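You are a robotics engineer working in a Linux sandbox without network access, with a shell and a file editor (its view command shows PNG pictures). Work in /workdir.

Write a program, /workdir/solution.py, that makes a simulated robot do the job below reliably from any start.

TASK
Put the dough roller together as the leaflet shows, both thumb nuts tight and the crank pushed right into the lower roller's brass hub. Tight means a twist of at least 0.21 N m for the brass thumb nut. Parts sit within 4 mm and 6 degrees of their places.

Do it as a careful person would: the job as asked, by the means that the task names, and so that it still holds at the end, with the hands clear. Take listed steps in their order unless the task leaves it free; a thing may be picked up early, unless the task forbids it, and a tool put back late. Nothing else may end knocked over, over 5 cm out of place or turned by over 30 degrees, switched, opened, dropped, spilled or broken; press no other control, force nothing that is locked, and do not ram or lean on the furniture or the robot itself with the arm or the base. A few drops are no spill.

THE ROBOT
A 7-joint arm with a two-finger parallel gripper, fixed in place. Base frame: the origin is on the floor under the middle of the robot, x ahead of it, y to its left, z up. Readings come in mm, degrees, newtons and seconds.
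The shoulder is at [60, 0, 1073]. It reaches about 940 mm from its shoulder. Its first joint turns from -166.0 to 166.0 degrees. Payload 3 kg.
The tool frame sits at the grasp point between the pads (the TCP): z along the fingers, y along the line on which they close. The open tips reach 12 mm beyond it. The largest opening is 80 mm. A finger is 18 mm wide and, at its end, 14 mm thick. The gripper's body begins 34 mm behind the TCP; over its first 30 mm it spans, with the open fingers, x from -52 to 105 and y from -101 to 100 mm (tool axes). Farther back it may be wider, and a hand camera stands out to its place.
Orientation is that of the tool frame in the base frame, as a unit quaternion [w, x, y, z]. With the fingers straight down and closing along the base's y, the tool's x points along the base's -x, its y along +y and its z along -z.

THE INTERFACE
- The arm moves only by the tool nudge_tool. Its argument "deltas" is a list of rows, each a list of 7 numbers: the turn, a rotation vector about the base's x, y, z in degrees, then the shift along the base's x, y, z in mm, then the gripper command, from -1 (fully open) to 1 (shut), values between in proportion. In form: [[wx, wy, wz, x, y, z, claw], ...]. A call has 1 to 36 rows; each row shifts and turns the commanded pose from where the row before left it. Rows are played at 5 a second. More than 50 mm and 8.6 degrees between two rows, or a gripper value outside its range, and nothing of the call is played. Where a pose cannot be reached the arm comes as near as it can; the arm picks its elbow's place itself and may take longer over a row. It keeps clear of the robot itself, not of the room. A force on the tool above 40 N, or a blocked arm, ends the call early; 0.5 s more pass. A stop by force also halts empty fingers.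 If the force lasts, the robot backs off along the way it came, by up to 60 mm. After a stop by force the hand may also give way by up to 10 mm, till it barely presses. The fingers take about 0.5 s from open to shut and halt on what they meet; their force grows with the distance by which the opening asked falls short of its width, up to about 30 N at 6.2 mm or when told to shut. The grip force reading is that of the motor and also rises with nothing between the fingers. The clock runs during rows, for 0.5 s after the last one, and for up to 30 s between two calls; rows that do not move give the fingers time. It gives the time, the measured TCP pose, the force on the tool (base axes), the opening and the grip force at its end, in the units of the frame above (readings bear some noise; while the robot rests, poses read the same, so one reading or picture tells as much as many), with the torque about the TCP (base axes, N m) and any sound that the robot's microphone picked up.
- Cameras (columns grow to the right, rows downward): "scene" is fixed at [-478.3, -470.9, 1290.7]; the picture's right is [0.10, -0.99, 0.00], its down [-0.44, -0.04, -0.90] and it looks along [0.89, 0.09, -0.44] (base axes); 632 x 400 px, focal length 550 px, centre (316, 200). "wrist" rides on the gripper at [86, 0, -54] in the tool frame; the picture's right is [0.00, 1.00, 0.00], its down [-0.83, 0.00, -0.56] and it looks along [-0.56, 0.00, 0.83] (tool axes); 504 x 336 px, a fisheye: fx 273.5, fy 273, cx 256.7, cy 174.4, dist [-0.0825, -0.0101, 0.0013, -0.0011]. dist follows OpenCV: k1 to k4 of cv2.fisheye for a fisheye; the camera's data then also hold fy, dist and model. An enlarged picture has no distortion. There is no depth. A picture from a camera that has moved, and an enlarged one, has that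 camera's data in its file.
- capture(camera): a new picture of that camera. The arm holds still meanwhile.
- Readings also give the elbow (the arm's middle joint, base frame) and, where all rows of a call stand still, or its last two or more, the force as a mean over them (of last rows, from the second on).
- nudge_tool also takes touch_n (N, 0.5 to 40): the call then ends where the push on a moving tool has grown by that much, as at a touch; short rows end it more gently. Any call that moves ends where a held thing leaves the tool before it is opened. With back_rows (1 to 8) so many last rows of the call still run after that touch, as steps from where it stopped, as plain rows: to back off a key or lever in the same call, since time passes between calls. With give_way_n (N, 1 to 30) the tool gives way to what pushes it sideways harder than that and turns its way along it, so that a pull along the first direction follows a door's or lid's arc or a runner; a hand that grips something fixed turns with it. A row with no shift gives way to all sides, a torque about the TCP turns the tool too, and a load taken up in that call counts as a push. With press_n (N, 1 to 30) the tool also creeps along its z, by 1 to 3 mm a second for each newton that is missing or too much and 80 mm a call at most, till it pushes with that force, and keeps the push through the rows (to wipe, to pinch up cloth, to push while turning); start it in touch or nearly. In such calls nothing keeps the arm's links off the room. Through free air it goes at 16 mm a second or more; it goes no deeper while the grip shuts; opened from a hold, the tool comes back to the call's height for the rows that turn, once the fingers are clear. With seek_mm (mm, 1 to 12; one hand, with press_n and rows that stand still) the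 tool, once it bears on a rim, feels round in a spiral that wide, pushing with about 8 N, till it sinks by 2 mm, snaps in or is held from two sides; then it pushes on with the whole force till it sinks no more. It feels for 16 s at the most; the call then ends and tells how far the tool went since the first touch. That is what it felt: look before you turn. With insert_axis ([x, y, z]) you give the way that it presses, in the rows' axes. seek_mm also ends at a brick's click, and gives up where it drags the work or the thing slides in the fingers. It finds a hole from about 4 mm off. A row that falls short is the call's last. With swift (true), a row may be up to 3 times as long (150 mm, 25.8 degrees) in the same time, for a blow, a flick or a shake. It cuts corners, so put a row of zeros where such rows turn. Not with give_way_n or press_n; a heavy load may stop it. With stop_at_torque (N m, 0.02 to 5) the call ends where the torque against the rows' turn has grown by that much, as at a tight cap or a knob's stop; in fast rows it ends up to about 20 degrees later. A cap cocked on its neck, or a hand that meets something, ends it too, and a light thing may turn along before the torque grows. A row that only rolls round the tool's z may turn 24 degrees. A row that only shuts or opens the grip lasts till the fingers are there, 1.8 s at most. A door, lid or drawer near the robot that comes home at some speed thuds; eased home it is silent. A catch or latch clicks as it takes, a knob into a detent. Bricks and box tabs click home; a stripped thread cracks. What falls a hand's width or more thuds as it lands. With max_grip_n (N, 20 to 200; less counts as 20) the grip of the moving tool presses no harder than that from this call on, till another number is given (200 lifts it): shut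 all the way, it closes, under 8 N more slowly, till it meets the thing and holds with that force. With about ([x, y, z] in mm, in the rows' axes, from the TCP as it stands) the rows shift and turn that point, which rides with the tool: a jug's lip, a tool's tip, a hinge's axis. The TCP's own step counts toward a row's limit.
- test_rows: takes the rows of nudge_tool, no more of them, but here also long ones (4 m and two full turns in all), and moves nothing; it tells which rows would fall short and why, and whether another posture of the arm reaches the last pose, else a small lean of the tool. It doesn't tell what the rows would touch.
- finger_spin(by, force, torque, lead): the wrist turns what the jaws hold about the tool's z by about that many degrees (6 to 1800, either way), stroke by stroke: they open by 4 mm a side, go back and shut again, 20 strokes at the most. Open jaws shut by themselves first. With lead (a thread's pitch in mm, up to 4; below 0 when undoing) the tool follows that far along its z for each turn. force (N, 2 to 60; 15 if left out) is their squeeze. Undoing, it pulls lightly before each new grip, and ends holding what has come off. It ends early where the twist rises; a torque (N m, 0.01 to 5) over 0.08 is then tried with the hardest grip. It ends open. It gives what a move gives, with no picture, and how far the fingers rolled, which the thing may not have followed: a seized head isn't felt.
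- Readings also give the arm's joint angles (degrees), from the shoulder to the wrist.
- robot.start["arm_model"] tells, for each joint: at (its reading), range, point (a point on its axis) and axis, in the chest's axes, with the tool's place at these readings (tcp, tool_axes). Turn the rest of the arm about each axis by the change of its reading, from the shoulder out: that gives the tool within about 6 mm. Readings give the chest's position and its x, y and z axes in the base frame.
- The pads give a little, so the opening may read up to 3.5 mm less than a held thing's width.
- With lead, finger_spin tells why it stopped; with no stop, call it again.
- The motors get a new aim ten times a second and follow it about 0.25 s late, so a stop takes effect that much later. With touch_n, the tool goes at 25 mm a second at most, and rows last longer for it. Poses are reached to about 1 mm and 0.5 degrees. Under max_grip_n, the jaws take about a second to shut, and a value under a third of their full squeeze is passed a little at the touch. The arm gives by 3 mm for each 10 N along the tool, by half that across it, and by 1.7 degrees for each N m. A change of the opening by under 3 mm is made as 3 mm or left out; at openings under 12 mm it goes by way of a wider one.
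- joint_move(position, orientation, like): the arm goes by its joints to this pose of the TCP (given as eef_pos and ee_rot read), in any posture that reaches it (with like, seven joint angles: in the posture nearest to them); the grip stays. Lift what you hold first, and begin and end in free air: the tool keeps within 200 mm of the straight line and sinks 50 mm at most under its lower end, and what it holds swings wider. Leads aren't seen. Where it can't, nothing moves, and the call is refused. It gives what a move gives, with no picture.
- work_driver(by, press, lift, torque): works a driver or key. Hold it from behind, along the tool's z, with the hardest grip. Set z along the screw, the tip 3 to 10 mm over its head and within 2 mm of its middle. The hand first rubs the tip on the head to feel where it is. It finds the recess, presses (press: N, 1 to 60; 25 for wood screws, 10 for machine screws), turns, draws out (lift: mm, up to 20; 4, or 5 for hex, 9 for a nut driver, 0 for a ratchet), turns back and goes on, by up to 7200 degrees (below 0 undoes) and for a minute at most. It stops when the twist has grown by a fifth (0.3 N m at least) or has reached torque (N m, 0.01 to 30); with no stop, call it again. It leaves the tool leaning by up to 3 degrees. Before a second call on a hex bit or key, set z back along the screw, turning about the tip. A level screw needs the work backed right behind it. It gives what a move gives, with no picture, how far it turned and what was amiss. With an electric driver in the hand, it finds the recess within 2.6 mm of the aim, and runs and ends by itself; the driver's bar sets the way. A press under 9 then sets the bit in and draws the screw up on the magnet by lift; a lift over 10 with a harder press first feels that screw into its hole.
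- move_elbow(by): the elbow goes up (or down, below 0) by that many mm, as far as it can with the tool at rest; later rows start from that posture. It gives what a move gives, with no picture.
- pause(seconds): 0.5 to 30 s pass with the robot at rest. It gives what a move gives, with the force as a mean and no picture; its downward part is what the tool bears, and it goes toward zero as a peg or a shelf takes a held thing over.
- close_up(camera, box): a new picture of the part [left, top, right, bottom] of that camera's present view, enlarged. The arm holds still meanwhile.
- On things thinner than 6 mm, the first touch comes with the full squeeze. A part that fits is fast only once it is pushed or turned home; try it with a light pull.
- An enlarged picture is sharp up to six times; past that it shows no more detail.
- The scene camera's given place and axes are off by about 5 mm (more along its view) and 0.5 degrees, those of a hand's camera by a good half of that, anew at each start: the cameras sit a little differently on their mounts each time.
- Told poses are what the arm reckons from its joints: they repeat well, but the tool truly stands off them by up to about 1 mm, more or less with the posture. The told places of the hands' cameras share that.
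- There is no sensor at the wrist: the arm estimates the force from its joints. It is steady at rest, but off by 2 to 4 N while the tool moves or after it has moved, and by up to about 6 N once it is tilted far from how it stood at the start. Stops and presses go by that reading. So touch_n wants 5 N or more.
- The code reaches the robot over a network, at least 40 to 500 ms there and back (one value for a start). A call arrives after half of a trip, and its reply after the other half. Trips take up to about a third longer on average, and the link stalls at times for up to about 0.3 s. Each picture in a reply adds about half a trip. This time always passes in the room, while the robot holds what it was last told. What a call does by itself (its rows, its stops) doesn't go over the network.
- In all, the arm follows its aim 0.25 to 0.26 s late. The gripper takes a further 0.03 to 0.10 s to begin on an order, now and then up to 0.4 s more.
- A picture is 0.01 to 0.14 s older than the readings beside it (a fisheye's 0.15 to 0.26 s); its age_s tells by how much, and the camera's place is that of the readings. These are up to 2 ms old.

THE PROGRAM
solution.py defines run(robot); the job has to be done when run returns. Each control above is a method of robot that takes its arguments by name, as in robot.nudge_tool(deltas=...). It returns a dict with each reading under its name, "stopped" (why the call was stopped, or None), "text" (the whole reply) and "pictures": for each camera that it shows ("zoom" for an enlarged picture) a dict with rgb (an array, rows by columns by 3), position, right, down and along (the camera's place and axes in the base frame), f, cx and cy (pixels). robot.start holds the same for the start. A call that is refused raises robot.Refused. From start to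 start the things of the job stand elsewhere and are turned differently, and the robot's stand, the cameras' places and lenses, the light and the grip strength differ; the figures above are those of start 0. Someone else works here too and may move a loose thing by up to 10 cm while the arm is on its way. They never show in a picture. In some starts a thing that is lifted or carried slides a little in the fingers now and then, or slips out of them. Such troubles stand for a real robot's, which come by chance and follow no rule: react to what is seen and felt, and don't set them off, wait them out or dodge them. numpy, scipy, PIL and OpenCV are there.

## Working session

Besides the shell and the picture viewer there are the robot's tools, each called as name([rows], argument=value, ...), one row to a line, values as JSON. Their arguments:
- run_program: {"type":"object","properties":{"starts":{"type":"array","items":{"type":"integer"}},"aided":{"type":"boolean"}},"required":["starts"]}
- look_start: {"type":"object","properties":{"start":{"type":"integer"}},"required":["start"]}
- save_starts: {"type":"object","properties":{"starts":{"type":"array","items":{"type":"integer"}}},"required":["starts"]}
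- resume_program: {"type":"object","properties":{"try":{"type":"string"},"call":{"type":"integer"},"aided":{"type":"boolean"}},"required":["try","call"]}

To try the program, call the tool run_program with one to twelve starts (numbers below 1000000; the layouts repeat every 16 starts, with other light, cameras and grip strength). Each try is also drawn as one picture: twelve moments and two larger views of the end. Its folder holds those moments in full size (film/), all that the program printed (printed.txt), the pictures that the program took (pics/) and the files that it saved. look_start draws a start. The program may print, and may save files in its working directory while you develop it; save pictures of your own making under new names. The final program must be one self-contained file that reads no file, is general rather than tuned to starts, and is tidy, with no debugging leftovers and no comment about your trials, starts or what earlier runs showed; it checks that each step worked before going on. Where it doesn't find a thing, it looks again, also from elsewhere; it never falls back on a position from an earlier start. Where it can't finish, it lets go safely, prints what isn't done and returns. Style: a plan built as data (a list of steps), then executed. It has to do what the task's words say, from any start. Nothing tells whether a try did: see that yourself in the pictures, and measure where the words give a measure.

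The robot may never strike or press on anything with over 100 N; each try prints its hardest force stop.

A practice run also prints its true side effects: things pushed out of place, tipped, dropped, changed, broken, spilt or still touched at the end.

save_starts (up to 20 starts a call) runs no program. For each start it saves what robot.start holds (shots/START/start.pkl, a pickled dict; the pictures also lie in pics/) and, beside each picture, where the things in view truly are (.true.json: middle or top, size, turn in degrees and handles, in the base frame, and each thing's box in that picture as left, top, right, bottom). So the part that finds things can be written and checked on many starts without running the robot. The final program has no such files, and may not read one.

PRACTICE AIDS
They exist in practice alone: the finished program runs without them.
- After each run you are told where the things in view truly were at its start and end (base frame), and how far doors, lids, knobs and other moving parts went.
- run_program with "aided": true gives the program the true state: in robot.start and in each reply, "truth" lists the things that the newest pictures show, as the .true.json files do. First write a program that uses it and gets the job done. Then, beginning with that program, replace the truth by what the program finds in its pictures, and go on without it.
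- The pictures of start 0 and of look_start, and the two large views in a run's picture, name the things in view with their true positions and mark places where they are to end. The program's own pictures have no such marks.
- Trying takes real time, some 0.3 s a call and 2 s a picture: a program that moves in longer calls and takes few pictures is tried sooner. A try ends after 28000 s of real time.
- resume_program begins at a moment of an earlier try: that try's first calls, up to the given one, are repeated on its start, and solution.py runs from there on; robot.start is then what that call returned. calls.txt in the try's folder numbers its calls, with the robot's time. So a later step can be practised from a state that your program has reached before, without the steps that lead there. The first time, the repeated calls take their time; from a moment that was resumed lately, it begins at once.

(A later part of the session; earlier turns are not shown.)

```bash
cd /workdir && wc -l src/*.py && ls runs | tail -12 && cat build.sh && for d in runs/031_*; do echo == $d; grep -E "spin #|nut height|crank" $d/log.txt | tail -22; done | head -230
```

```text
   87 src/00_base.py
  219 src/10_shapes.py
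  197 src/20_vision.py
  168 src/30_arm.py
  110 src/35_survey.py
  414 src/40_world.py
   44 src/60_plan.py
  587 src/70_job.py
   11 src/80_run.py
 1837 total
030_start93
030_start95
031_start100
031_start103
031_start104
031_start107
031_start108
031_start110
031_start111
031_start113
031_start96
031_start99
#!/bin/bash
# usage: build.sh [experiment files]
cd /workdir; cat src/*.py "$@" > solution.py; python -c "import ast;ast.parse(open('/workdir/solution.py').read())"; wc -l solution.py
== runs/031_start100
1057   nut height 5.2 [-84.5 -26. ]
1153     spin #408 {'by': 900.0, 'force': 15, 'torque': 0.4, 'lead': 1.25} rolled 781.0 None [0.13, -0.33, -0.15]
1162   nut height 2.5 [-84.8 -26.2]
1213     spin #421 {'by': 557.7436324059483, 'force': 15, 'torque': 0.4, 'lead': 1.25} rolled 134.0 it turns too hard, or the strokes slip, at about 0.33 N m [0.18, 0.11, 0.07]
1220   nut height 1.6 [-84.9 -26.3]
1279     spin #434 {'by': 281.02658260723473, 'force': 15, 'torque': 0.4, 'lead': 1.25} rolled 133.0 the twist at the wrist rose to the torque asked for [0.19, -0.31, -0.1]
1303   nut height 1.0 [-85.  -26.2]
1325   nut height 0.8 [84.9 26.2]
1362     spin #449 {'by': 150.0, 'force': 60, 'torque': 0.4, 'lead': 1.25} rolled 2.0 the twist at the wrist rose to the torque asked for [0.03, -0.17, -0.23]
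1386   nut height 1.0 [-84.7 -26.2]
1428     spin #459 {'by': 150.0, 'force': 60, 'torque': 0.4, 'lead': 1.25} rolled 1.0 the twist at the wrist rose to the torque asked for [0.33, -0.09, 0.09]
1443   nut height 0.8 [85.  26.3]
1477     spin #469 {'by': 150.0, 'force': 60, 'torque': 0.4, 'lead': 1.25} rolled 2.0 the twist at the wrist rose to the torque asked for [-0.02, -0.12, -0.1]
1496   nut height 1.1 [-84.6 -26.3]
1532     spin #482 {'by': 150.0, 'force': 60, 'torque': 0.4, 'lead': 1.25} rolled 11.0 the twist at the wrist rose to the torque asked for [-0.09, -0.02, -0.12]
1574 STEP #493 crank into the brass hub t 1226.3 J [  45    5   13  124  -21   28 -143]
1596   take crank [402.8 255.7 747.8] cost 0.0 open 31.0 lean 0
1611     sight crank o60 sup 0.81 n 500 d [ 0.8  1.4 -0.1 -0.  -0.  -0.6] at [403.6 257.  747.7] 137 up [-0.  0.  1.]
1649     check_grasp crank o61 sup 0.87 n 248 d [-1.5 -0.  -0.1 -1.3  0.5  0.6]
1676     check_seat crank o62 sup 0.70 n 498 d [  2.4   0.5   1.  -77.4   1.1   0.3]
1689     check_seat crank o63 sup 0.65 n 993 d [  1.9  -0.4  -0.9 -77.2   0.9   0.6]
1700     check_seat crank o64 sup 0.68 n 1382 d [  2.    0.4  -0.4 -77.    1.8   0.2]
== runs/031_start103
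1249     spin #445 {'by': 150.0, 'force': 60, 'torque': 0.4, 'lead': 1.25} rolled 55.0 the twist at the wrist rose to the torque asked for [0.06, 0.08, 0.22]
1256   nut height 0.5 [-84.8 -26.6]
1284     spin #458 {'by': 150.0, 'force': 60, 'torque': 0.4, 'lead': 1.25} rolled 48.0 the twist at the wrist rose to the torque asked for [-0.07, -0.06, 0.27]
1291   nut height 0.5 [84.7 25.9]
1327     spin #471 {'by': 150.0, 'force': 60, 'torque': 0.4, 'lead': 1.25} rolled 63.0 the twist at the wrist rose to the torque asked for [-0.01, -0.02, 0.14]
1336   nut height 0.3 [-84.8 -26.4]
1359     spin #480 {'by': 150.0, 'force': 60, 'torque': 0.4, 'lead': 1.25} rolled 52.0 the twist at the wrist rose to the torque asked for [-0.05, 0.08, 0.15]
1367   nut height 0.5 [84.8 26.1]
1389     spin #490 {'by': 150.0, 'force': 60, 'torque': 0.4, 'lead': 1.25} rolled 0.0 the twist at the wrist rose to the torque asked for [-0.1, 0.09, 0.12]
1397   nut height 0.3 [-85.  -26.2]
1418     spin #499 {'by': 150.0, 'force': 60, 'torque': 0.4, 'lead': 1.25} rolled 46.0 the twist at the wrist rose to the torque asked for [0.02, -0.02, 0.1]
1426   nut height 0.6 [85.  25.9]
1450     spin #512 {'by': 150.0, 'force': 60, 'torque': 0.4, 'lead': 1.25} rolled 0.0 the twist at the wrist rose to the torque asked for [-0.07, 0.15, 0.04]
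1459   nut height 0.5 [-84.8 -26.5]
1482     spin #525 {'by': 150.0, 'force': 60, 'torque': 0.4, 'lead': 1.25} rolled 46.0 the twist at the wrist rose to the torque asked for [-0.11, 0.05, 0.06]
1503 STEP #538 crank into the brass hub t 1413.3 J [  73  -24  -21  154  -35   29 -132]
1510   take crank [393.3 139.7 748.8] cost 1.5 open 31.0 lean 12
1517     sight crank o57 sup 0.85 n 500 d [ 0.4  0.5 -0.4  0.   0.   0. ] at [393.7 140.2 748.4] 19 up [-0.  0.  1.]
1529     check_grasp crank o58 sup 0.89 n 251 d [-0.4 -0.1 -0.5 -1.7  0.6 -0.2]
1541     check_seat crank o59 sup 0.67 n 494 d [  1.8  -0.9  -0.2 -75.    0.7  -0.3]
1545     check_seat crank o60 sup 0.61 n 987 d [  1.5  -0.7  -0.8 -78.8   1.1   0.6]
1550     check_seat crank o61 sup 0.62 n 1455 d [  1.5  -0.3  -0.9 -78.8   1.6   0.5]
== runs/031_start104
1200   nut height 1.3 [-84.7 -25.5]
1235     spin #423 {'by': 200.37658400972504, 'force': 15, 'torque': 0.4, 'lead': 1.25} rolled 200.0 None [0.2, 0.35, -0.22]
1244   nut height 1.0 [-84.9 -25.3]
1252   nut height 0.2 [85.  26.1]
1280     spin #441 {'by': 150.0, 'force': 60, 'torque': 0.4, 'lead': 1.25} rolled 150.0 None [0.51, 0.28, 0.05]
1288   nut height 1.0 [-84.9 -25.4]
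1314     spin #450 {'by': 150.0, 'force': 60, 'torque': 0.4, 'lead': 1.25} rolled 150.0 None [0.37, 0.31, -0.11]
1323   nut height -0.3 [85.  26.1]
1362     spin #459 {'by': 150.0, 'force': 60, 'torque': 0.4, 'lead': 1.25} rolled 104.0 the twist at the wrist rose to the torque asked for [0.2, 0.55, 0.0]
1370   nut height 0.3 [-84.8 -25.2]
1393     spin #472 {'by': 150.0, 'force': 60, 'torque': 0.4, 'lead': 1.25} rolled 11.0 the twist at the wrist rose to the torque asked for [0.09, 0.27, -0.17]
1402   nut height -0.3 [84.8 26.1]
1423     spin #484 {'by': 150.0, 'force': 60, 'torque': 0.4, 'lead': 1.25} rolled 22.0 the twist at the wrist rose to the torque asked for [0.08, 0.38, 0.0]
1431   nut height 0.0 [-84.6 -25.2]
1451     spin #493 {'by': 150.0, 'force': 60, 'torque': 0.4, 'lead': 1.25} rolled 17.0 the twist at the wrist rose to the torque asked for [0.29, 0.44, -0.13]
1472 STEP #504 crank into the brass hub t 1356.2 J [  43   -2    8  134  -19   26 -143]
1484   take crank [427.  199.7 750.1] cost 1.0 open 31.0 lean 8
1489     sight crank o55 sup 0.86 n 500 d [-0.   2.7 -0.1 -0.   0.  -0.3] at [427.  202.4 750. ] -45 up [ 0. -0.  1.]
1507     check_grasp crank o56 sup 0.79 n 474 d [-0.7 -0.  -1.2 -0.8  0.7  0.1]
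1518     check_seat crank o57 sup 0.59 n 496 d [  0.2   0.2  -1.  -79.4   0.2  -0. ]
1524     check_seat crank o58 sup 0.56 n 986 d [ -0.8  -0.5  -1.4 -78.6   1.3   0.2]
1531     check_seat crank o59 sup 0.64 n 1456 d [ -0.5  -0.7  -1.5 -78.2   1.5   0.2]
== runs/031_start107
1206   nut height 1.3 [-84.8 -25.4]
1240     spin #441 {'by': 194.2810606322775, 'force': 15, 'torque': 0.4, 'lead': 1.25} rolled 194.0 None [-0.17, 0.36, -0.12]
1249   nut height 0.7 [-84.9 -25.4]
1257   nut height 0.8 [85.3 26. ]
1285     spin #459 {'by': 150.0, 'force': 60, 'torque': 0.4, 'lead': 1.25} rolled 150.0 None [-0.05, 0.23, -0.16]
1294   nut height 0.5 [-85.1 -25.2]
1320     spin #468 {'by': 150.0, 'force': 60, 'torque': 0.4, 'lead': 1.25} rolled 63.0 the twist at the wrist rose to the torque asked for [-0.18, 0.34, 0.06]
1329   nut height 0.3 [85.4 26. ]
1371     spin #481 {'by': 150.0, 'force': 60, 'torque': 0.4, 'lead': 1.25} rolled 104.0 the twist at the wrist rose to the torque asked for [0.04, 0.11, -0.01]
1379   nut height 0.2 [-84.8 -25. ]
1399     spin #490 {'by': 150.0, 'force': 60, 'torque': 0.4, 'lead': 1.25} rolled 22.0 the twist at the wrist rose to the torque asked for [-0.01, 0.31, -0.25]
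1407   nut height -0.3 [85.5 26. ]
1429     spin #499 {'by': 150.0, 'force': 60, 'torque': 0.4, 'lead': 1.25} rolled 0.0 the twist at the wrist rose to the torque asked for [-0.06, 0.23, -0.08]
1437   nut height 0.2 [-84.9 -25.1]
1462     spin #512 {'by': 150.0, 'force': 60, 'torque': 0.4, 'lead': 1.25} rolled 22.0 the twist at the wrist rose to the torque asked for [-0.07, 0.33, -0.15]
1484 STEP #523 crank into the brass hub t 1367.2 J [  22   37   32   78  -20   70 -152]
1496   take crank [415.  252.5 748.6] cost 0.0 open 31.0 lean 0
1506     sight crank o56 sup 0.83 n 500 d [ 0.3  0.9 -0.2 -0.   0.  -0.8] at [415.3 253.4 748.4] 134 up [0. 0. 1.]
1520     check_grasp crank o57 sup 0.85 n 266 d [ 0.5 -0.1 -0.2 -0.1  0.7  0.2]
1535     check_seat crank o58 sup 0.60 n 488 d [  0.6  -0.9  -1.  -79.    0.3   0.1]
1539     check_seat crank o59 sup 0.66 n 983 d [  1.5  -0.7  -0.6 -79.3   1.2   0.6]
1543     check_seat crank o60 sup 0.70 n 1451 d [  1.5  -1.2  -0.8 -78.5   1.2   0.4]
== runs/031_start108
1279     spin #471 {'by': 150.0, 'force': 60, 'torque': 0.4, 'lead': 1.25} rolled 150.0 None [0.2, 0.07, 0.02]
1288   nut height 0.2 [-85. -27.]
1315     spin #484 {'by': 150.0, 'force': 60, 'torque': 0.4, 'lead': 1.25} rolled 150.0 None [0.17, -0.06, -0.05]
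1323   nut height 0.2 [84.8 25.7]
1350     spin #494 {'by': 150.0, 'force': 60, 'torque': 0.4, 'lead': 1.25} rolled 150.0 None [0.22, 0.06, 0.09]
1359   nut height -0.4 [-85.  -26.7]
1388     spin #507 {'by': 150.0, 'force': 60, 'torque': 0.4, 'lead': 1.25} rolled 150.0 None [0.13, 0.14, -0.04]
1395   nut height -0.0 [85.  25.6]
1423     spin #520 {'by': 150.0, 'force': 60, 'torque': 0.4, 'lead': 1.25} rolled 150.0 None [0.01, 0.16, -0.19]
1434   nut height -0.8 [-84.8 -26.3]
1459     spin #529 {'by': 150.0, 'force': 60, 'torque': 0.4, 'lead': 1.25} rolled 150.0 None [0.25, 0.01, 0.05]
1468   nut height -0.0 [85.1 25.3]
1496     spin #540 {'by': 150.0, 'force': 60, 'torque': 0.4, 'lead': 1.25} rolled 150.0 None [-0.03, -0.01, -0.09]
1506   nut height -0.4 [-84.7 -26.3]
1539     spin #553 {'by': 150.0, 'force': 60, 'torque': 0.4, 'lead': 1.25} rolled 150.0 None [-0.04, 0.07, -0.11]
1554 STEP #564 crank into the brass hub t 1412.3 J [  22   18   37  111  -33   35 -136]
1564   take crank [282.7 376.9 749.5] cost 0.5 open 31.0 lean 4
1567     sight crank o63 sup 0.89 n 500 d [ 0.6  1.6 -0.1 -0.  -0.  -0. ] at [283.3 378.5 749.3] -88 up [0. 0. 1.]
1582     check_grasp crank o64 sup 0.93 n 253 d [-0.7 -0.1  0.2 -0.1 -0.1 -0. ]
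1595     check_seat crank o65 sup 0.67 n 494 d [  2.1  -0.    0.9 -76.6   0.5   0.3]
1599     check_seat crank o66 sup 0.61 n 982 d [  1.4  -1.1  -0.8 -75.9   1.1   0.7]
1603     check_seat crank o67 sup 0.62 n 1375 d [  1.8   0.5  -0.5 -76.8   1.4  -0.1]
== runs/031_start110
1002   nut height 8.2 [-84.6 -25.9]
1104     spin #384 {'by': 900.0, 'force': 15, 'torque': 0.4, 'lead': 1.25} rolled 900.0 None [0.23, -0.15, 0.19]
1114   nut height 5.1 [-84.6 -25.7]
1217     spin #397 {'by': 900.0, 'force': 15, 'torque': 0.4, 'lead': 1.25} rolled 900.0 None [0.41, -0.25, 0.16]
1227   nut height 2.2 [-84.7 -25.7]
1282     spin #406 {'by': 459.4964210138816, 'force': 15, 'torque': 0.4, 'lead': 1.25} rolled 460.0 None [0.12, -0.16, 0.1]
1293   nut height 0.4 [-84.7 -25.9]
1301   nut height 0.6 [85.3 26.4]
1342     spin #420 {'by': 150.0, 'force': 60, 'torque': 0.4, 'lead': 1.25} rolled 103.0 the twist at the wrist rose to the torque asked for [0.23, -0.24, 0.28]
1350   nut height 0.6 [-84.5 -25.1]
1372     spin #430 {'by': 150.0, 'force': 60, 'torque': 0.4, 'lead': 1.25} rolled 1.0 the twist at the wrist rose to the torque asked for [0.33, -0.22, 0.24]
1381   nut height 0.3 [85.6 26.4]
1408     spin #443 {'by': 150.0, 'force': 60, 'torque': 0.4, 'lead': 1.25} rolled 2.0 the twist at the wrist rose to the torque asked for [-0.04, 0.17, 0.23]
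1417   nut height 0.7 [-84.3 -25.2]
1439     spin #453 {'by': 150.0, 'force': 60, 'torque': 0.4, 'lead': 1.25} rolled 1.0 the twist at the wrist rose to the torque asked for [0.4, -0.19, 0.13]
1462 STEP #464 crank into the brass hub t 1301.5 J [  42    1   19  127   -7   41 -155]
1474   take crank [440.7 279.4 748. ] cost 0.0 open 31.0 lean 0
1482     sight crank o58 sup 0.91 n 500 d [ 0.7  1.3 -0.4 -0.   0.   0.2] at [441.5 280.8 747.6] -19 up [-0. -0.  1.]
1506     check_grasp crank o59 sup 0.84 n 483 d [-0.5 -0.8 -0.5 -0.5 -0.2 -0.6]
1527     check_seat crank o60 sup 0.64 n 494 d [ -0.1   0.    0.8 -80.8   0.8   0.5]
1531     check_seat crank o61 sup 0.66 n 986 d [  0.3   0.1  -0.8 -81.2   1.4   0.7]
1536     check_seat crank o62 sup 0.61 n 1373 d [  0.3  -0.1  -0.7 -80.8   1.5   0.6]
== runs/031_start111
1336   nut height 0.3 [-85.1 -26.1]
1343   nut height 0.4 [85.1 25.7]
1374     spin #459 {'by': 150.0, 'force': 60, 'torque': 0.4, 'lead': 1.25} rolled 150.0 None [-0.04, -0.06, 0.03]
1383   nut height 0.3 [-84.9 -26.4]
1421     spin #468 {'by': 150.0, 'force': 60, 'torque': 0.4, 'lead': 1.25} rolled 150.0 None [0.01, -0.2, 0.06]
1429   nut height 0.1 [85.  25.2]
1459     spin #481 {'by': 150.0, 'force': 60, 'torque': 0.4, 'lead': 1.25} rolled 64.0 the twist at the wrist rose to the torque asked for [-0.2, 0.01, 0.03]
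1469   nut height 0.6 [-84.8 -26.1]
1494     spin #494 {'by': 150.0, 'force': 60, 'torque': 0.4, 'lead': 1.25} rolled 17.0 the twist at the wrist rose to the torque asked for [0.03, -0.27, -0.01]
1504   nut height -0.1 [85.2 25.1]
1523     spin #504 {'by': 150.0, 'force': 60, 'torque': 0.4, 'lead': 1.25} rolled 2.0 the twist at the wrist rose to the torque asked for [0.03, 0.02, -0.1]
1530   nut height 0.5 [-84.7 -26.3]
1563     spin #517 {'by': 150.0, 'force': 60, 'torque': 0.4, 'lead': 1.25} rolled 150.0 None [0.07, -0.06, 0.12]
1570   nut height -0.2 [85.4 25. ]
1604     spin #527 {'by': 150.0, 'force': 60, 'torque': 0.4, 'lead': 1.25} rolled 150.0 None [-0.09, -0.18, 0.08]
1612   nut height 0.7 [-84.6 -26.2]
1648     spin #537 {'by': 150.0, 'force': 60, 'torque': 0.4, 'lead': 1.25} rolled 150.0 None [-0.13, -0.03, 0.03]
1667 STEP #548 crank into the brass hub t 1453.1 J [  33  -14  -20  142  -14   40 -151]
1676   take crank [368.7 -95.6 748.1] cost 1.5 open 31.0 lean 12
1685     sight crank o57 sup 0.86 n 496 d [ 0.5  0.4 -0.2 -0.   0.   0.3] at [369.2 -95.2 747.9] 58 up [-0.  0.  1.]
1705     check_grasp crank o58 sup 0.79 n 238 d [-1.2 -0.  -0.4  1.  -2.6  0.3]
1722     check_seat crank o59 sup 0.76 n 455 d [  0.3  -0.1  -1.  -80.8   1.3   0.7]
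== runs/031_start113
1271     spin #472 {'by': 150.0, 'force': 60, 'torque': 0.4, 'lead': 1.25} rolled 150.0 None [-0.05, -0.07, -0.1]
1281   nut height 0.6 [-84.9 -26.9]
1307     spin #483 {'by': 150.0, 'force': 60, 'torque': 0.4, 'lead': 1.25} rolled 150.0 None [0.09, -0.1, -0.27]
1316   nut height 0.8 [84.7 25.5]
1361     spin #496 {'by': 150.0, 'force': 60, 'torque': 0.4, 'lead': 1.25} rolled 150.0 None [0.03, -0.22, -0.05]
1369   nut height 0.2 [-85.  -26.4]
1413     spin #506 {'by': 150.0, 'force': 60, 'torque': 0.4, 'lead': 1.25} rolled 150.0 None [-0.05, -0.09, -0.08]
1423   nut height 0.7 [84.8 25.1]
1449     spin #519 {'by': 150.0, 'force': 60, 'torque': 0.4, 'lead': 1.25} rolled 150.0 None [-0.15, 0.22, -0.09]
1457   nut height 0.1 [-85.  -26.2]
1494     spin #529 {'by': 150.0, 'force': 60, 'torque': 0.4, 'lead': 1.25} rolled 150.0 None [0.07, -0.02, -0.1]
1504   nut height 0.7 [84.5 24.6]
1526     spin #539 {'by': 150.0, 'force': 60, 'torque': 0.4, 'lead': 1.25} rolled 150.0 None [-0.04, -0.08, 0.0]
1533   nut height -0.1 [-85.1 -26. ]
1566     spin #552 {'by': 150.0, 'force': 60, 'torque': 0.4, 'lead': 1.25} rolled 150.0 None [0.15, -0.03, -0.31]
1583 STEP #563 crank into the brass hub t 1448.6 J [  39  -13   10  146  -16   24 -146]
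1590   take crank [362.8 166.9 747.5] cost 0.0 open 31.0 lean 0
1594     sight crank o58 sup 0.80 n 500 d [ 0.6  1.  -0.1  0.  -0.   0. ] at [363.4 167.8 747.4] -67 up [-0. -0.  1.]
1608     check_grasp crank o59 sup 0.90 n 261 d [-0.5  0.1 -0.5  0.4 -0.1 -0.1]
1620     check_seat crank o60 sup 0.64 n 493 d [  1.3  -0.9  -1.2 -76.5   0.4   0.2]
1625     check_seat crank o61 sup 0.59 n 993 d [  1.5  -0.6  -1.5 -76.9   0.8   0.3]
1629     check_seat crank o62 sup 0.60 n 1380 d [  1.5  -0.4  -1.3 -76.8   1.2   0.2]
== runs/031_start96
1064   nut height 1.9 [-84.9 -26.6]
1115     spin #387 {'by': 369.9635485670507, 'force': 15, 'torque': 0.4, 'lead': 1.25} rolled 370.0 None [0.01, 0.09, 0.02]
1124   nut height 0.5 [-84.9 -26.4]
1135   nut height 0.6 [84.9 25.6]
1170     spin #407 {'by': 150.0, 'force': 60, 'torque': 0.4, 'lead': 1.25} rolled 45.0 the twist at the wrist rose to the torque asked for [0.12, 0.18, 0.09]
1179   nut height 0.4 [-84.9 -26.4]
1222     spin #420 {'by': 150.0, 'force': 60, 'torque': 0.4, 'lead': 1.25} rolled 150.0 None [0.03, -0.06, -0.09]
1233   nut height 0.7 [85.  25.6]
1269     spin #431 {'by': 150.0, 'force': 60, 'torque': 0.4, 'lead': 1.25} rolled 150.0 None [0.36, 0.13, 0.0]
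1278   nut height 0.2 [-85.  -26.5]
1311     spin #444 {'by': 150.0, 'force': 60, 'torque': 0.4, 'lead': 1.25} rolled 56.0 the twist at the wrist rose to the torque asked for [0.34, 0.13, 0.04]
1319   nut height 0.8 [85.  25.4]
1346     spin #457 {'by': 150.0, 'force': 60, 'torque': 0.4, 'lead': 1.25} rolled 1.0 the twist at the wrist rose to the torque asked for [0.15, 0.24, 0.07]
1355   nut height 0.1 [-85.  -26.4]
1381     spin #466 {'by': 150.0, 'force': 60, 'torque': 0.4, 'lead': 1.25} rolled 17.0 the twist at the wrist rose to the torque asked for [0.2, 0.02, 0.15]
1401 STEP #477 crank into the brass hub t 1195.2 J [ -24   -4  -18  135  -22   27 -141]
1411   take crank [ 291.6 -342.6  748.9] cost 1.0 open 31.0 lean 8
1418     sight crank o53 sup 0.90 n 500 d [ 1.3 -0.5  0.1  0.   0.   0.1] at [ 292.9 -343.1  749.1] 127 up [ 0. -0.  1.]
1434     check_grasp crank o54 sup 0.93 n 252 d [-0.7 -0.   2.2 -0.5  0.  -0. ]
1451     check_seat crank o55 sup 0.69 n 493 d [  2.   -0.1  -0.1 -79.    0.4   0.1]
1457     check_seat crank o56 sup 0.70 n 987 d [  1.9  -0.4  -0.8 -78.9   1.4   0.6]
1461     check_seat crank o57 sup 0.61 n 1456 d [  1.6  -1.   -1.4 -78.5   1.2   0.5]
== runs/031_start99
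1195     spin #436 {'by': 150.0, 'force': 60, 'torque': 0.4, 'lead': 1.25} rolled 150.0 None [0.08, 0.0, 0.17]
1204   nut height 0.8 [-84.9 -26.3]
1232     spin #446 {'by': 150.0, 'force': 60, 'torque': 0.4, 'lead': 1.25} rolled 150.0 None [-0.01, 0.11, 0.02]
1241   nut height 0.1 [85.1 25.8]
1270     spin #455 {'by': 150.0, 'force': 60, 'torque': 0.4, 'lead': 1.25} rolled 150.0 None [-0.25, -0.05, 0.12]
1278   nut height 0.5 [-84.7 -26.2]
1310     spin #465 {'by': 150.0, 'force': 60, 'torque': 0.4, 'lead': 1.25} rolled 150.0 None [-0.14, 0.01, 0.12]
1319   nut height 0.2 [85.2 25.8]
1348     spin #478 {'by': 150.0, 'force': 60, 'torque': 0.4, 'lead': 1.25} rolled 150.0 None [-0.08, -0.01, 0.05]
1356   nut height -0.2 [-84.7 -26. ]
1386     spin #491 {'by': 150.0, 'force': 60, 'torque': 0.4, 'lead': 1.25} rolled 150.0 None [0.07, -0.05, 0.01]
1394   nut height 0.3 [85.3 25.6]
1422     spin #504 {'by': 150.0, 'force': 60, 'torque': 0.4, 'lead': 1.25} rolled 150.0 None [-0.03, -0.02, -0.01]
1430   nut height -0.2 [-84.6 -25.7]
1459     spin #517 {'by': 150.0, 'force': 60, 'torque': 0.4, 'lead': 1.25} rolled 150.0 None [-0.21, -0.1, 0.07]
1480 STEP #528 crank into the brass hub t 1279.7 J [  36   -9   18  141  -15   25 -147]
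1489   take crank [415.9 177.6 749.6] cost 1.0 open 31.0 lean 8
1495     sight crank o57 sup 0.85 n 500 d [ 0.2  1.7 -0.1 -0.   0.  -0. ] at [416.1 179.4 749.5] -138 up [0. 0. 1.]
1512     check_grasp crank o58 sup 0.83 n 276 d [-0.7  0.   0.5 -0.1 -0.6  0. ]
1523     check_seat crank o59 sup 0.68 n 494 d [  0.8  -0.1  -0.  -80.6   0.7   0.2]
1528     check_seat crank o60 sup 0.60 n 987 d [  0.6  -0.3  -0.8 -80.6   1.    0.3]
1533     check_seat crank o61 sup 0.55 n 1456 d [  0.3  -0.8  -1.4 -80.2   0.8   0.3]
```

```bash
cd /workdir && cat src/00_base.py src/10_shapes.py
```

```text
"""Puts the dough roller together in the leaflet's order.

Lengths are in mm, angles in degrees, forces in N. Poses are 4 x 4 matrices. Every part has an
edge model that is fitted to pictures of the wrist camera: on the table, in the hand and in its seat.
"""
from bisect import bisect_left
from contextlib import suppress
from dataclasses import dataclass, replace
from functools import cached_property, lru_cache
from itertools import chain, product

import cv2
import numpy as np
from scipy.spatial import ConvexHull, KDTree
from scipy.spatial.transform import Rotation

# ---------------------------------------------------------------- poses

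X, Y, Z = np.eye(3)


def shift(x=0.0, y=0.0, z=0.0):
    pose = np.eye(4)
    pose[:3, 3] = x, y, z
    return pose


def turn(vector):
    """The turn about a rotation vector in degrees."""
    pose = np.eye(4)
    pose[:3, :3] = cv2.Rodrigues(np.radians(np.asarray(vector, float)))[0]
    return pose


def nudged(six):
    return shift(*six[:3]) @ turn(six[3:])


def inverse(pose):
    return np.linalg.inv(pose)


def carry(pose, points):
    return np.asarray(points, float) @ pose[:3, :3].T + pose[:3, 3]


def turn_vector(pose):
    return Rotation.from_matrix(pose[:3, :3]).as_rotvec(degrees=True)


def step_between(start, goal):
    """The turn about the base's axes and the shift that lead from one pose to another."""
    return turn_vector(goal @ inverse(start)), goal[:3, 3] - start[:3, 3]


def stepped(pose, angle, offset):
    moved = turn(angle) @ pose
    moved[:3, 3] = pose[:3, 3] + offset
    return moved


def apart(one, other):
    """How far two poses differ: (mm, degrees)."""
    angle, offset = step_between(one, other)
    return np.linalg.norm(offset), np.linalg.norm(angle)


def heading(vector):
    return np.degrees(np.arctan2(vector[1], vector[0]))


def wrapped(angle, middle=0.0, period=360.0):
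    return (angle - middle + period / 2) % period - period / 2 + middle


def unit(vectors):
    return vectors / (np.linalg.norm(vectors, axis=-1, keepdims=True) + 1e-12)


def thinned(items, most):
    return items[np.linspace(0, len(items) - 1, min(len(items), most)).astype(int)]


def downward(yaw, pitch=0.0):
    """Fingers down; at yaw 0 the camera is on the -x side, and a pitch raises the camera."""
    return turn(yaw * Z) @ turn(180 * Y) @ turn(pitch * Y)


# ---------------------------------------------------------------- shapes


def box(xs, ys, zs):
    return np.array([(x, y, z) for x in xs for y in ys for z in zs], float)


def ring(axis, middle, radius, height, sides=48):
    angles = np.arange(sides) * 2 * np.pi / sides
    flat = np.array(middle) + radius * np.c_[np.cos(angles), np.sin(angles)]
    return np.insert(flat, axis, height, axis=1)


def rod(axis, middle, radius, ends, sides=48):
    return np.vstack([ring(axis, middle, radius, end, sides) for end in ends])


def outline(half_x, half_y, radius, z):
    """A level rectangle with rounded corners."""
    angles = np.radians([90 * corner + part for corner in range(4) for part in np.linspace(0, 90, 5)])
    signs = np.repeat([(1, 1), (-1, 1), (-1, -1), (1, -1)], 5, axis=0)
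    flat = signs * (half_x - radius, half_y - radius) + radius * np.c_[np.cos(angles), np.sin(angles)]
    return np.insert(flat, 2, z, axis=1)


def slab(half_x, half_y, radius, zs):
    return np.vstack([outline(half_x, half_y, radius, z) for z in zs])


FAR = 30.0                               # more room than this counts as free air


class Shape:
    """A union of convex solids, with points along the edges that a picture can show.

    loops are further edges, each as (corners, normal of the face that they lie in).
    shows picks the points of the solids' edges that are clear enough to be used.
    """

    def __init__(self, solids, spacing=1.0, loops=(), shows=None):
        self.solids = solids
        self.corners = np.vstack(solids)
        hulls = [ConvexHull(solid) for solid in solids]
        planes = [np.unique(hull.equations.round(5), axis=0) for hull in hulls]
        self.normals, self.levels = np.vstack(planes)[:, :3].T, np.vstack(planes)[:, 3]
        self.firsts = np.cumsum([0] + [len(some) for some in planes[:-1]])   # where each solid's planes begin
        self.faces = np.vstack([hull.points[hull.simplices] for hull in hulls])
        edges = []
        for hull in hulls:
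            normals = hull.equations[:, :3]
            for face, (corners, neighbours) in enumerate(zip(hull.simplices, hull.neighbors)):
                for k, other in enumerate(neighbours):
                    if other > face and normals[face] @ normals[other] < 0.9999:
                        edges.append((*hull.points[np.delete(corners, k)], normals[face], normals[other]))
        rows = self._along(edges, spacing)
        points, first, second = rows[:, 0], rows[:, 2], rows[:, 3]
        self.wire = points[np.unique((points / 3).round(), axis=0, return_index=True)[1]]
        self.middle = (self.corners.min(0) + self.corners.max(0)) / 2
        self.radius = np.linalg.norm(self.corners - self.middle, axis=1).max()
        free = (self.distance(points + 0.3 * first - 0.05 * second) > 0.01) \
            & (self.distance(points + 0.3 * second - 0.05 * first) > 0.01)
        rows = rows[free & shows(points)] if shows else rows[free]
        sharp = (rows[:, 2] * rows[:, 3]).sum(1) < 0.75
        for corners, normal in loops:
            more = self._along([(a, b, normal, normal) for a, b in zip(corners, np.roll(corners, 1, 0))], spacing)
            rows, sharp = np.concatenate([rows, more]), np.r_[sharp, np.ones(len(more), bool)]
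        self.points, self.tangents, self.first, self.second = rows.transpose(1, 0, 2)
        self.sharp = sharp

    @staticmethod
    def _along(edges, spacing):
        rows = []
        for a, b, first, second in edges:
            count = max(1, round(np.linalg.norm(b - a) / spacing))
            rows += [(a + (b - a) * (k + 0.5) / count, unit(b - a), first, second) for k in range(count)]
        return np.array(rows)

    def distance(self, points):
        """A lower bound of the points' distance from the shape; below zero inside it."""
        return np.maximum.reduceat(points @ self.normals + self.levels, self.firsts, axis=1).min(1)

    def gap_to(self, other, pose):
        """The room between this shape and another, which stands at the pose in this one's axes."""
        room = FAR
        for one, points in ((self, carry(pose, other.wire)), (other, carry(inverse(pose), self.wire))):
            near = ((points > one.corners.min(0) - FAR) & (points < one.corners.max(0) + FAR)).all(1)
            if near.any():
                room = min(room, one.distance(points[near]).min())
        return room

    def hides(self, points, eye, margin=-0.05):
        """Which points the shape, grown by the margin, hides from the eye."""
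        height = points @ self.normals + self.levels - margin
        slope = eye @ self.normals + self.levels - margin - height + 1e-9
        crossing = -height / slope
        enter = np.maximum.reduceat(np.where(slope < 0, crossing, 0.0), self.firsts, axis=1)
        leave = np.minimum.reduceat(np.where(slope > 0, crossing, 1.0), self.firsts, axis=1)
        return (np.maximum(enter, 0.0) < np.minimum(leave, 1.0)).any(1)

    def facing(self, eye):
        """The indices of the edge points that face the eye, given in the shape's own axes."""
        rays = eye - self.points
        one, other = (np.einsum("ij,ij->i", rays, normals) > 0 for normals in (self.first, self.second))
        return np.flatnonzero((one != other) | (one & other & self.sharp))


BOTH = (1, -1)
SLOT_X = 85.0                            # the uprights' middles, from the frame's middle
STUDS = ((85.0, 26.0), (-85.0, -26.0))
POST_TOP, STUD_TOP = 156.5, 182.0


def frame_shape():
    solids = [slab(112, 75, 10, (0, 22))]
    for s, stud in zip(BOTH, STUDS):
        xs = (77.15 * s, 92.85 * s)
        solids += [box(xs, (-35.8, 35.8), (22, 50)), box(xs, (-55.6, 55.6), (22, 27)),
                   box((-59.7, 59.7), (56.6 * s, 64.4 * s), (22, 27.8)),
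                   rod(2, stud, 4, (POST_TOP, STUD_TOP - 0.6), 16)]
        for t in BOTH:
            solids.append(np.vstack([box(xs, (12.55 * t, 35.8 * t), (50, POST_TOP - 2.7)),
                                     box(xs, (14.4 * t, 35.8 * t), (POST_TOP - 0.1,))]))
    return Shape(solids, 2.0, shows=lambda p: (abs(p[:, 1]) > 56) | (abs(p[:, 0]) > 95) | (p[:, 2] > 32))


def guide(height):
    """The H section that blocks and pads share."""
    return [box((8.6 * s, 12.5 * s), (-15.9, 15.9), (0, height)) for s in BOTH] \
        + [box((-8.6, 8.6), (-11.8, 11.8), (0, height))]


def block_shape():
    ears = [np.vstack([box((-12.5, 12.5), (6.45 * s, 11.95 * s), (32, 45)),
                       box((-12.5, 12.5), (7.9 * s, 11.95 * s), (46.4,))]) for s in BOTH]
    return Shape(guide(32.1) + ears, 0.7)


def roller_shape(hub, shows=None):
    barrel = np.vstack([rod(0, (0, 0), BARREL, (-69.5, 69.5)), rod(0, (0, 0), BARREL - 1, (-70.5, 70.5))])
    solids = [barrel, rod(0, (0, 0), 6, (-100, 100), 24)] + [rod(0, (0, 0), 11.5, (99.5, HUB_END))] * hub
    return Shape(solids, 1.5, shows=shows)


def socket_shape():
    """The hub alone, with the origin in the mouth of its square socket."""
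    mouth = np.array([(0.05, 5.1 * a, 5.1 * b) for a, b in ((1, 1), (-1, 1), (-1, -1), (1, -1))])
    return Shape([rod(0, (0, 0), 11.5, (99.5 - HUB_END, 0))], 0.5, [(mouth, X)])


def pan_shape():
    walls = []
    for s in BOTH:
        walls += [np.vstack([rod(1, (73.4 * s, 19.4), 0.6, (-50, 50), 12), box((72.8 * s, 74 * s), (-50, 50), (0,))]),
                  np.vstack([rod(0, (54.4 * s, 19.4), 0.6, (-69, 69), 12), box((-69, 69), (53.8 * s, 55 * s), (0,))])]
    return Shape([slab(74, 55, 6, (0, 1))] + walls, 2.0,
                 shows=lambda p: (p[:, 2] < 0.1) | (p[:, 2] > 18.8) & ((abs(p[:, 0]) < 68.9) | (abs(p[:, 1]) < 49.9)))


def plate_shape():
    return Shape([slab(97.7, 35.9, 8, (0, 5.9)), box((-38.5, 38.5), (-6.95, 6.95), (5.9, 23.4))], 1.5,
                 [(ring(2, stud, 4.6, 6.0, 24), Z) for stud in STUDS])


def nut_shape(shows):
    return Shape([rod(2, (0, 0), 14.3, (4, 16.8)), rod(2, (0, 0), 9, (0, 4))], 1.0,
                 [(ring(2, (0, 0), 4.3, 16.9, 32), Z), (ring(2, (0, 0), 4.3, -0.1, 32), -Z)], shows)


def crank_shape():
    """The origin is the shank's tip, x runs along the shank and y towards the handle."""
    solids = [box((0, 30), (-4.7, 4.7), (-4.7, 4.7)), box((30, 34.2), (-7.4, 61.4), (-6.8, 6.8)),
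              rod(0, (CRANK_THROW, 0), 8, (34.2, 82.5), 32)]
    return Shape(solids, 0.8)


def cradle_shape():
    solids = [box((-77, 77), (55 * s, 63 * s), (0, 12)) for s in BOTH]
    for s in BOTH:
        xs = (77 * s, 92.5 * s)
        solids += [box(xs, (-63.5, 63.5), (0, 21.5))] + [box(xs, (y - 4, y + 4), (21.5, 31)) for y in (-48, -26, 26, 48)]
    return Shape(solids, 3.0)


def leaflet_shape():
    """The origin is the middle of the board's foot; it leans back towards +y."""
    return Shape([np.vstack([box((-210, 210), (0, 193), (0,)), box((-210, 210), (140, 146), (265,))])], 4.0,
                 shows=lambda p: (p[:, 1] < p[:, 2] + 1) & (p[:, 2] < 200))


@lru_cache(maxsize=None)
def fingers_shape(gap):
    solids = []
    for s in BOTH:
        inner = gap / 2
        solids += [box((-9.5, 9.5), (inner * s, (inner + 15) * s), (-10, TIP)),
                   np.vstack([box((-10, 10), ((inner + 7) * s, (inner + 16) * s), (-8,)),
                              box((-11, 11), ((inner + 11) * s, (inner + 27) * s), (-22, -36))])]
    return Shape(solids, 3.0)


def hand_shape():
    body = np.vstack([box((-20, 20), (-102, 102), (-34, -105)), rod(2, (0, 0), 32, (-90, -107), 12)])
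    stalk = np.vstack([box((30,), (-6, 6), (-89, -101)), box((88,), (-6, 6), (-66, -78))])
    return Shape([body, stalk, carry(MOUNT, box((-13, 13), (-13, 13), (-26, 0))),
                  box((-53, -30), (-15, 15), (-44, -85)), box((-25, 25), (-102, 102), (-105, -148)),
                  rod(2, (0, 0), 47, (-105, -290), 12)], 3.0)


MOUNT = np.array([[0, -0.8257, -0.5641, 86], [1, 0, 0, 0], [0, -0.5641, 0.8257, -54], [0, 0, 0, 1]])
TIP = 12.0                               # how far the finger tips reach beyond the TCP
BARREL, HUB_END, CRANK_THROW = 22.5, 125.2, 54.0
FRAME, BLOCK, PAD = frame_shape(), block_shape(), Shape(guide(15.7), 0.7)
DRIVE, PLAIN, CRADLE = roller_shape(True), roller_shape(False), cradle_shape()
DRIVE_ENDS, PLAIN_ENDS = (roller_shape(hub, lambda p: abs(p[:, 0]) > 66) for hub in (True, False))
NUT, NUT_SIDE, NUT_UNDER = (nut_shape(shows) for shows in (lambda p: p[:, 2] > 16, None, lambda p: p[:, 2] < 4.1))
PAN, PLATE = pan_shape(), plate_shape()
CRANK, SOCKET, LEAFLET, HAND = crank_shape(), socket_shape(), leaflet_shape(), hand_shape()
```

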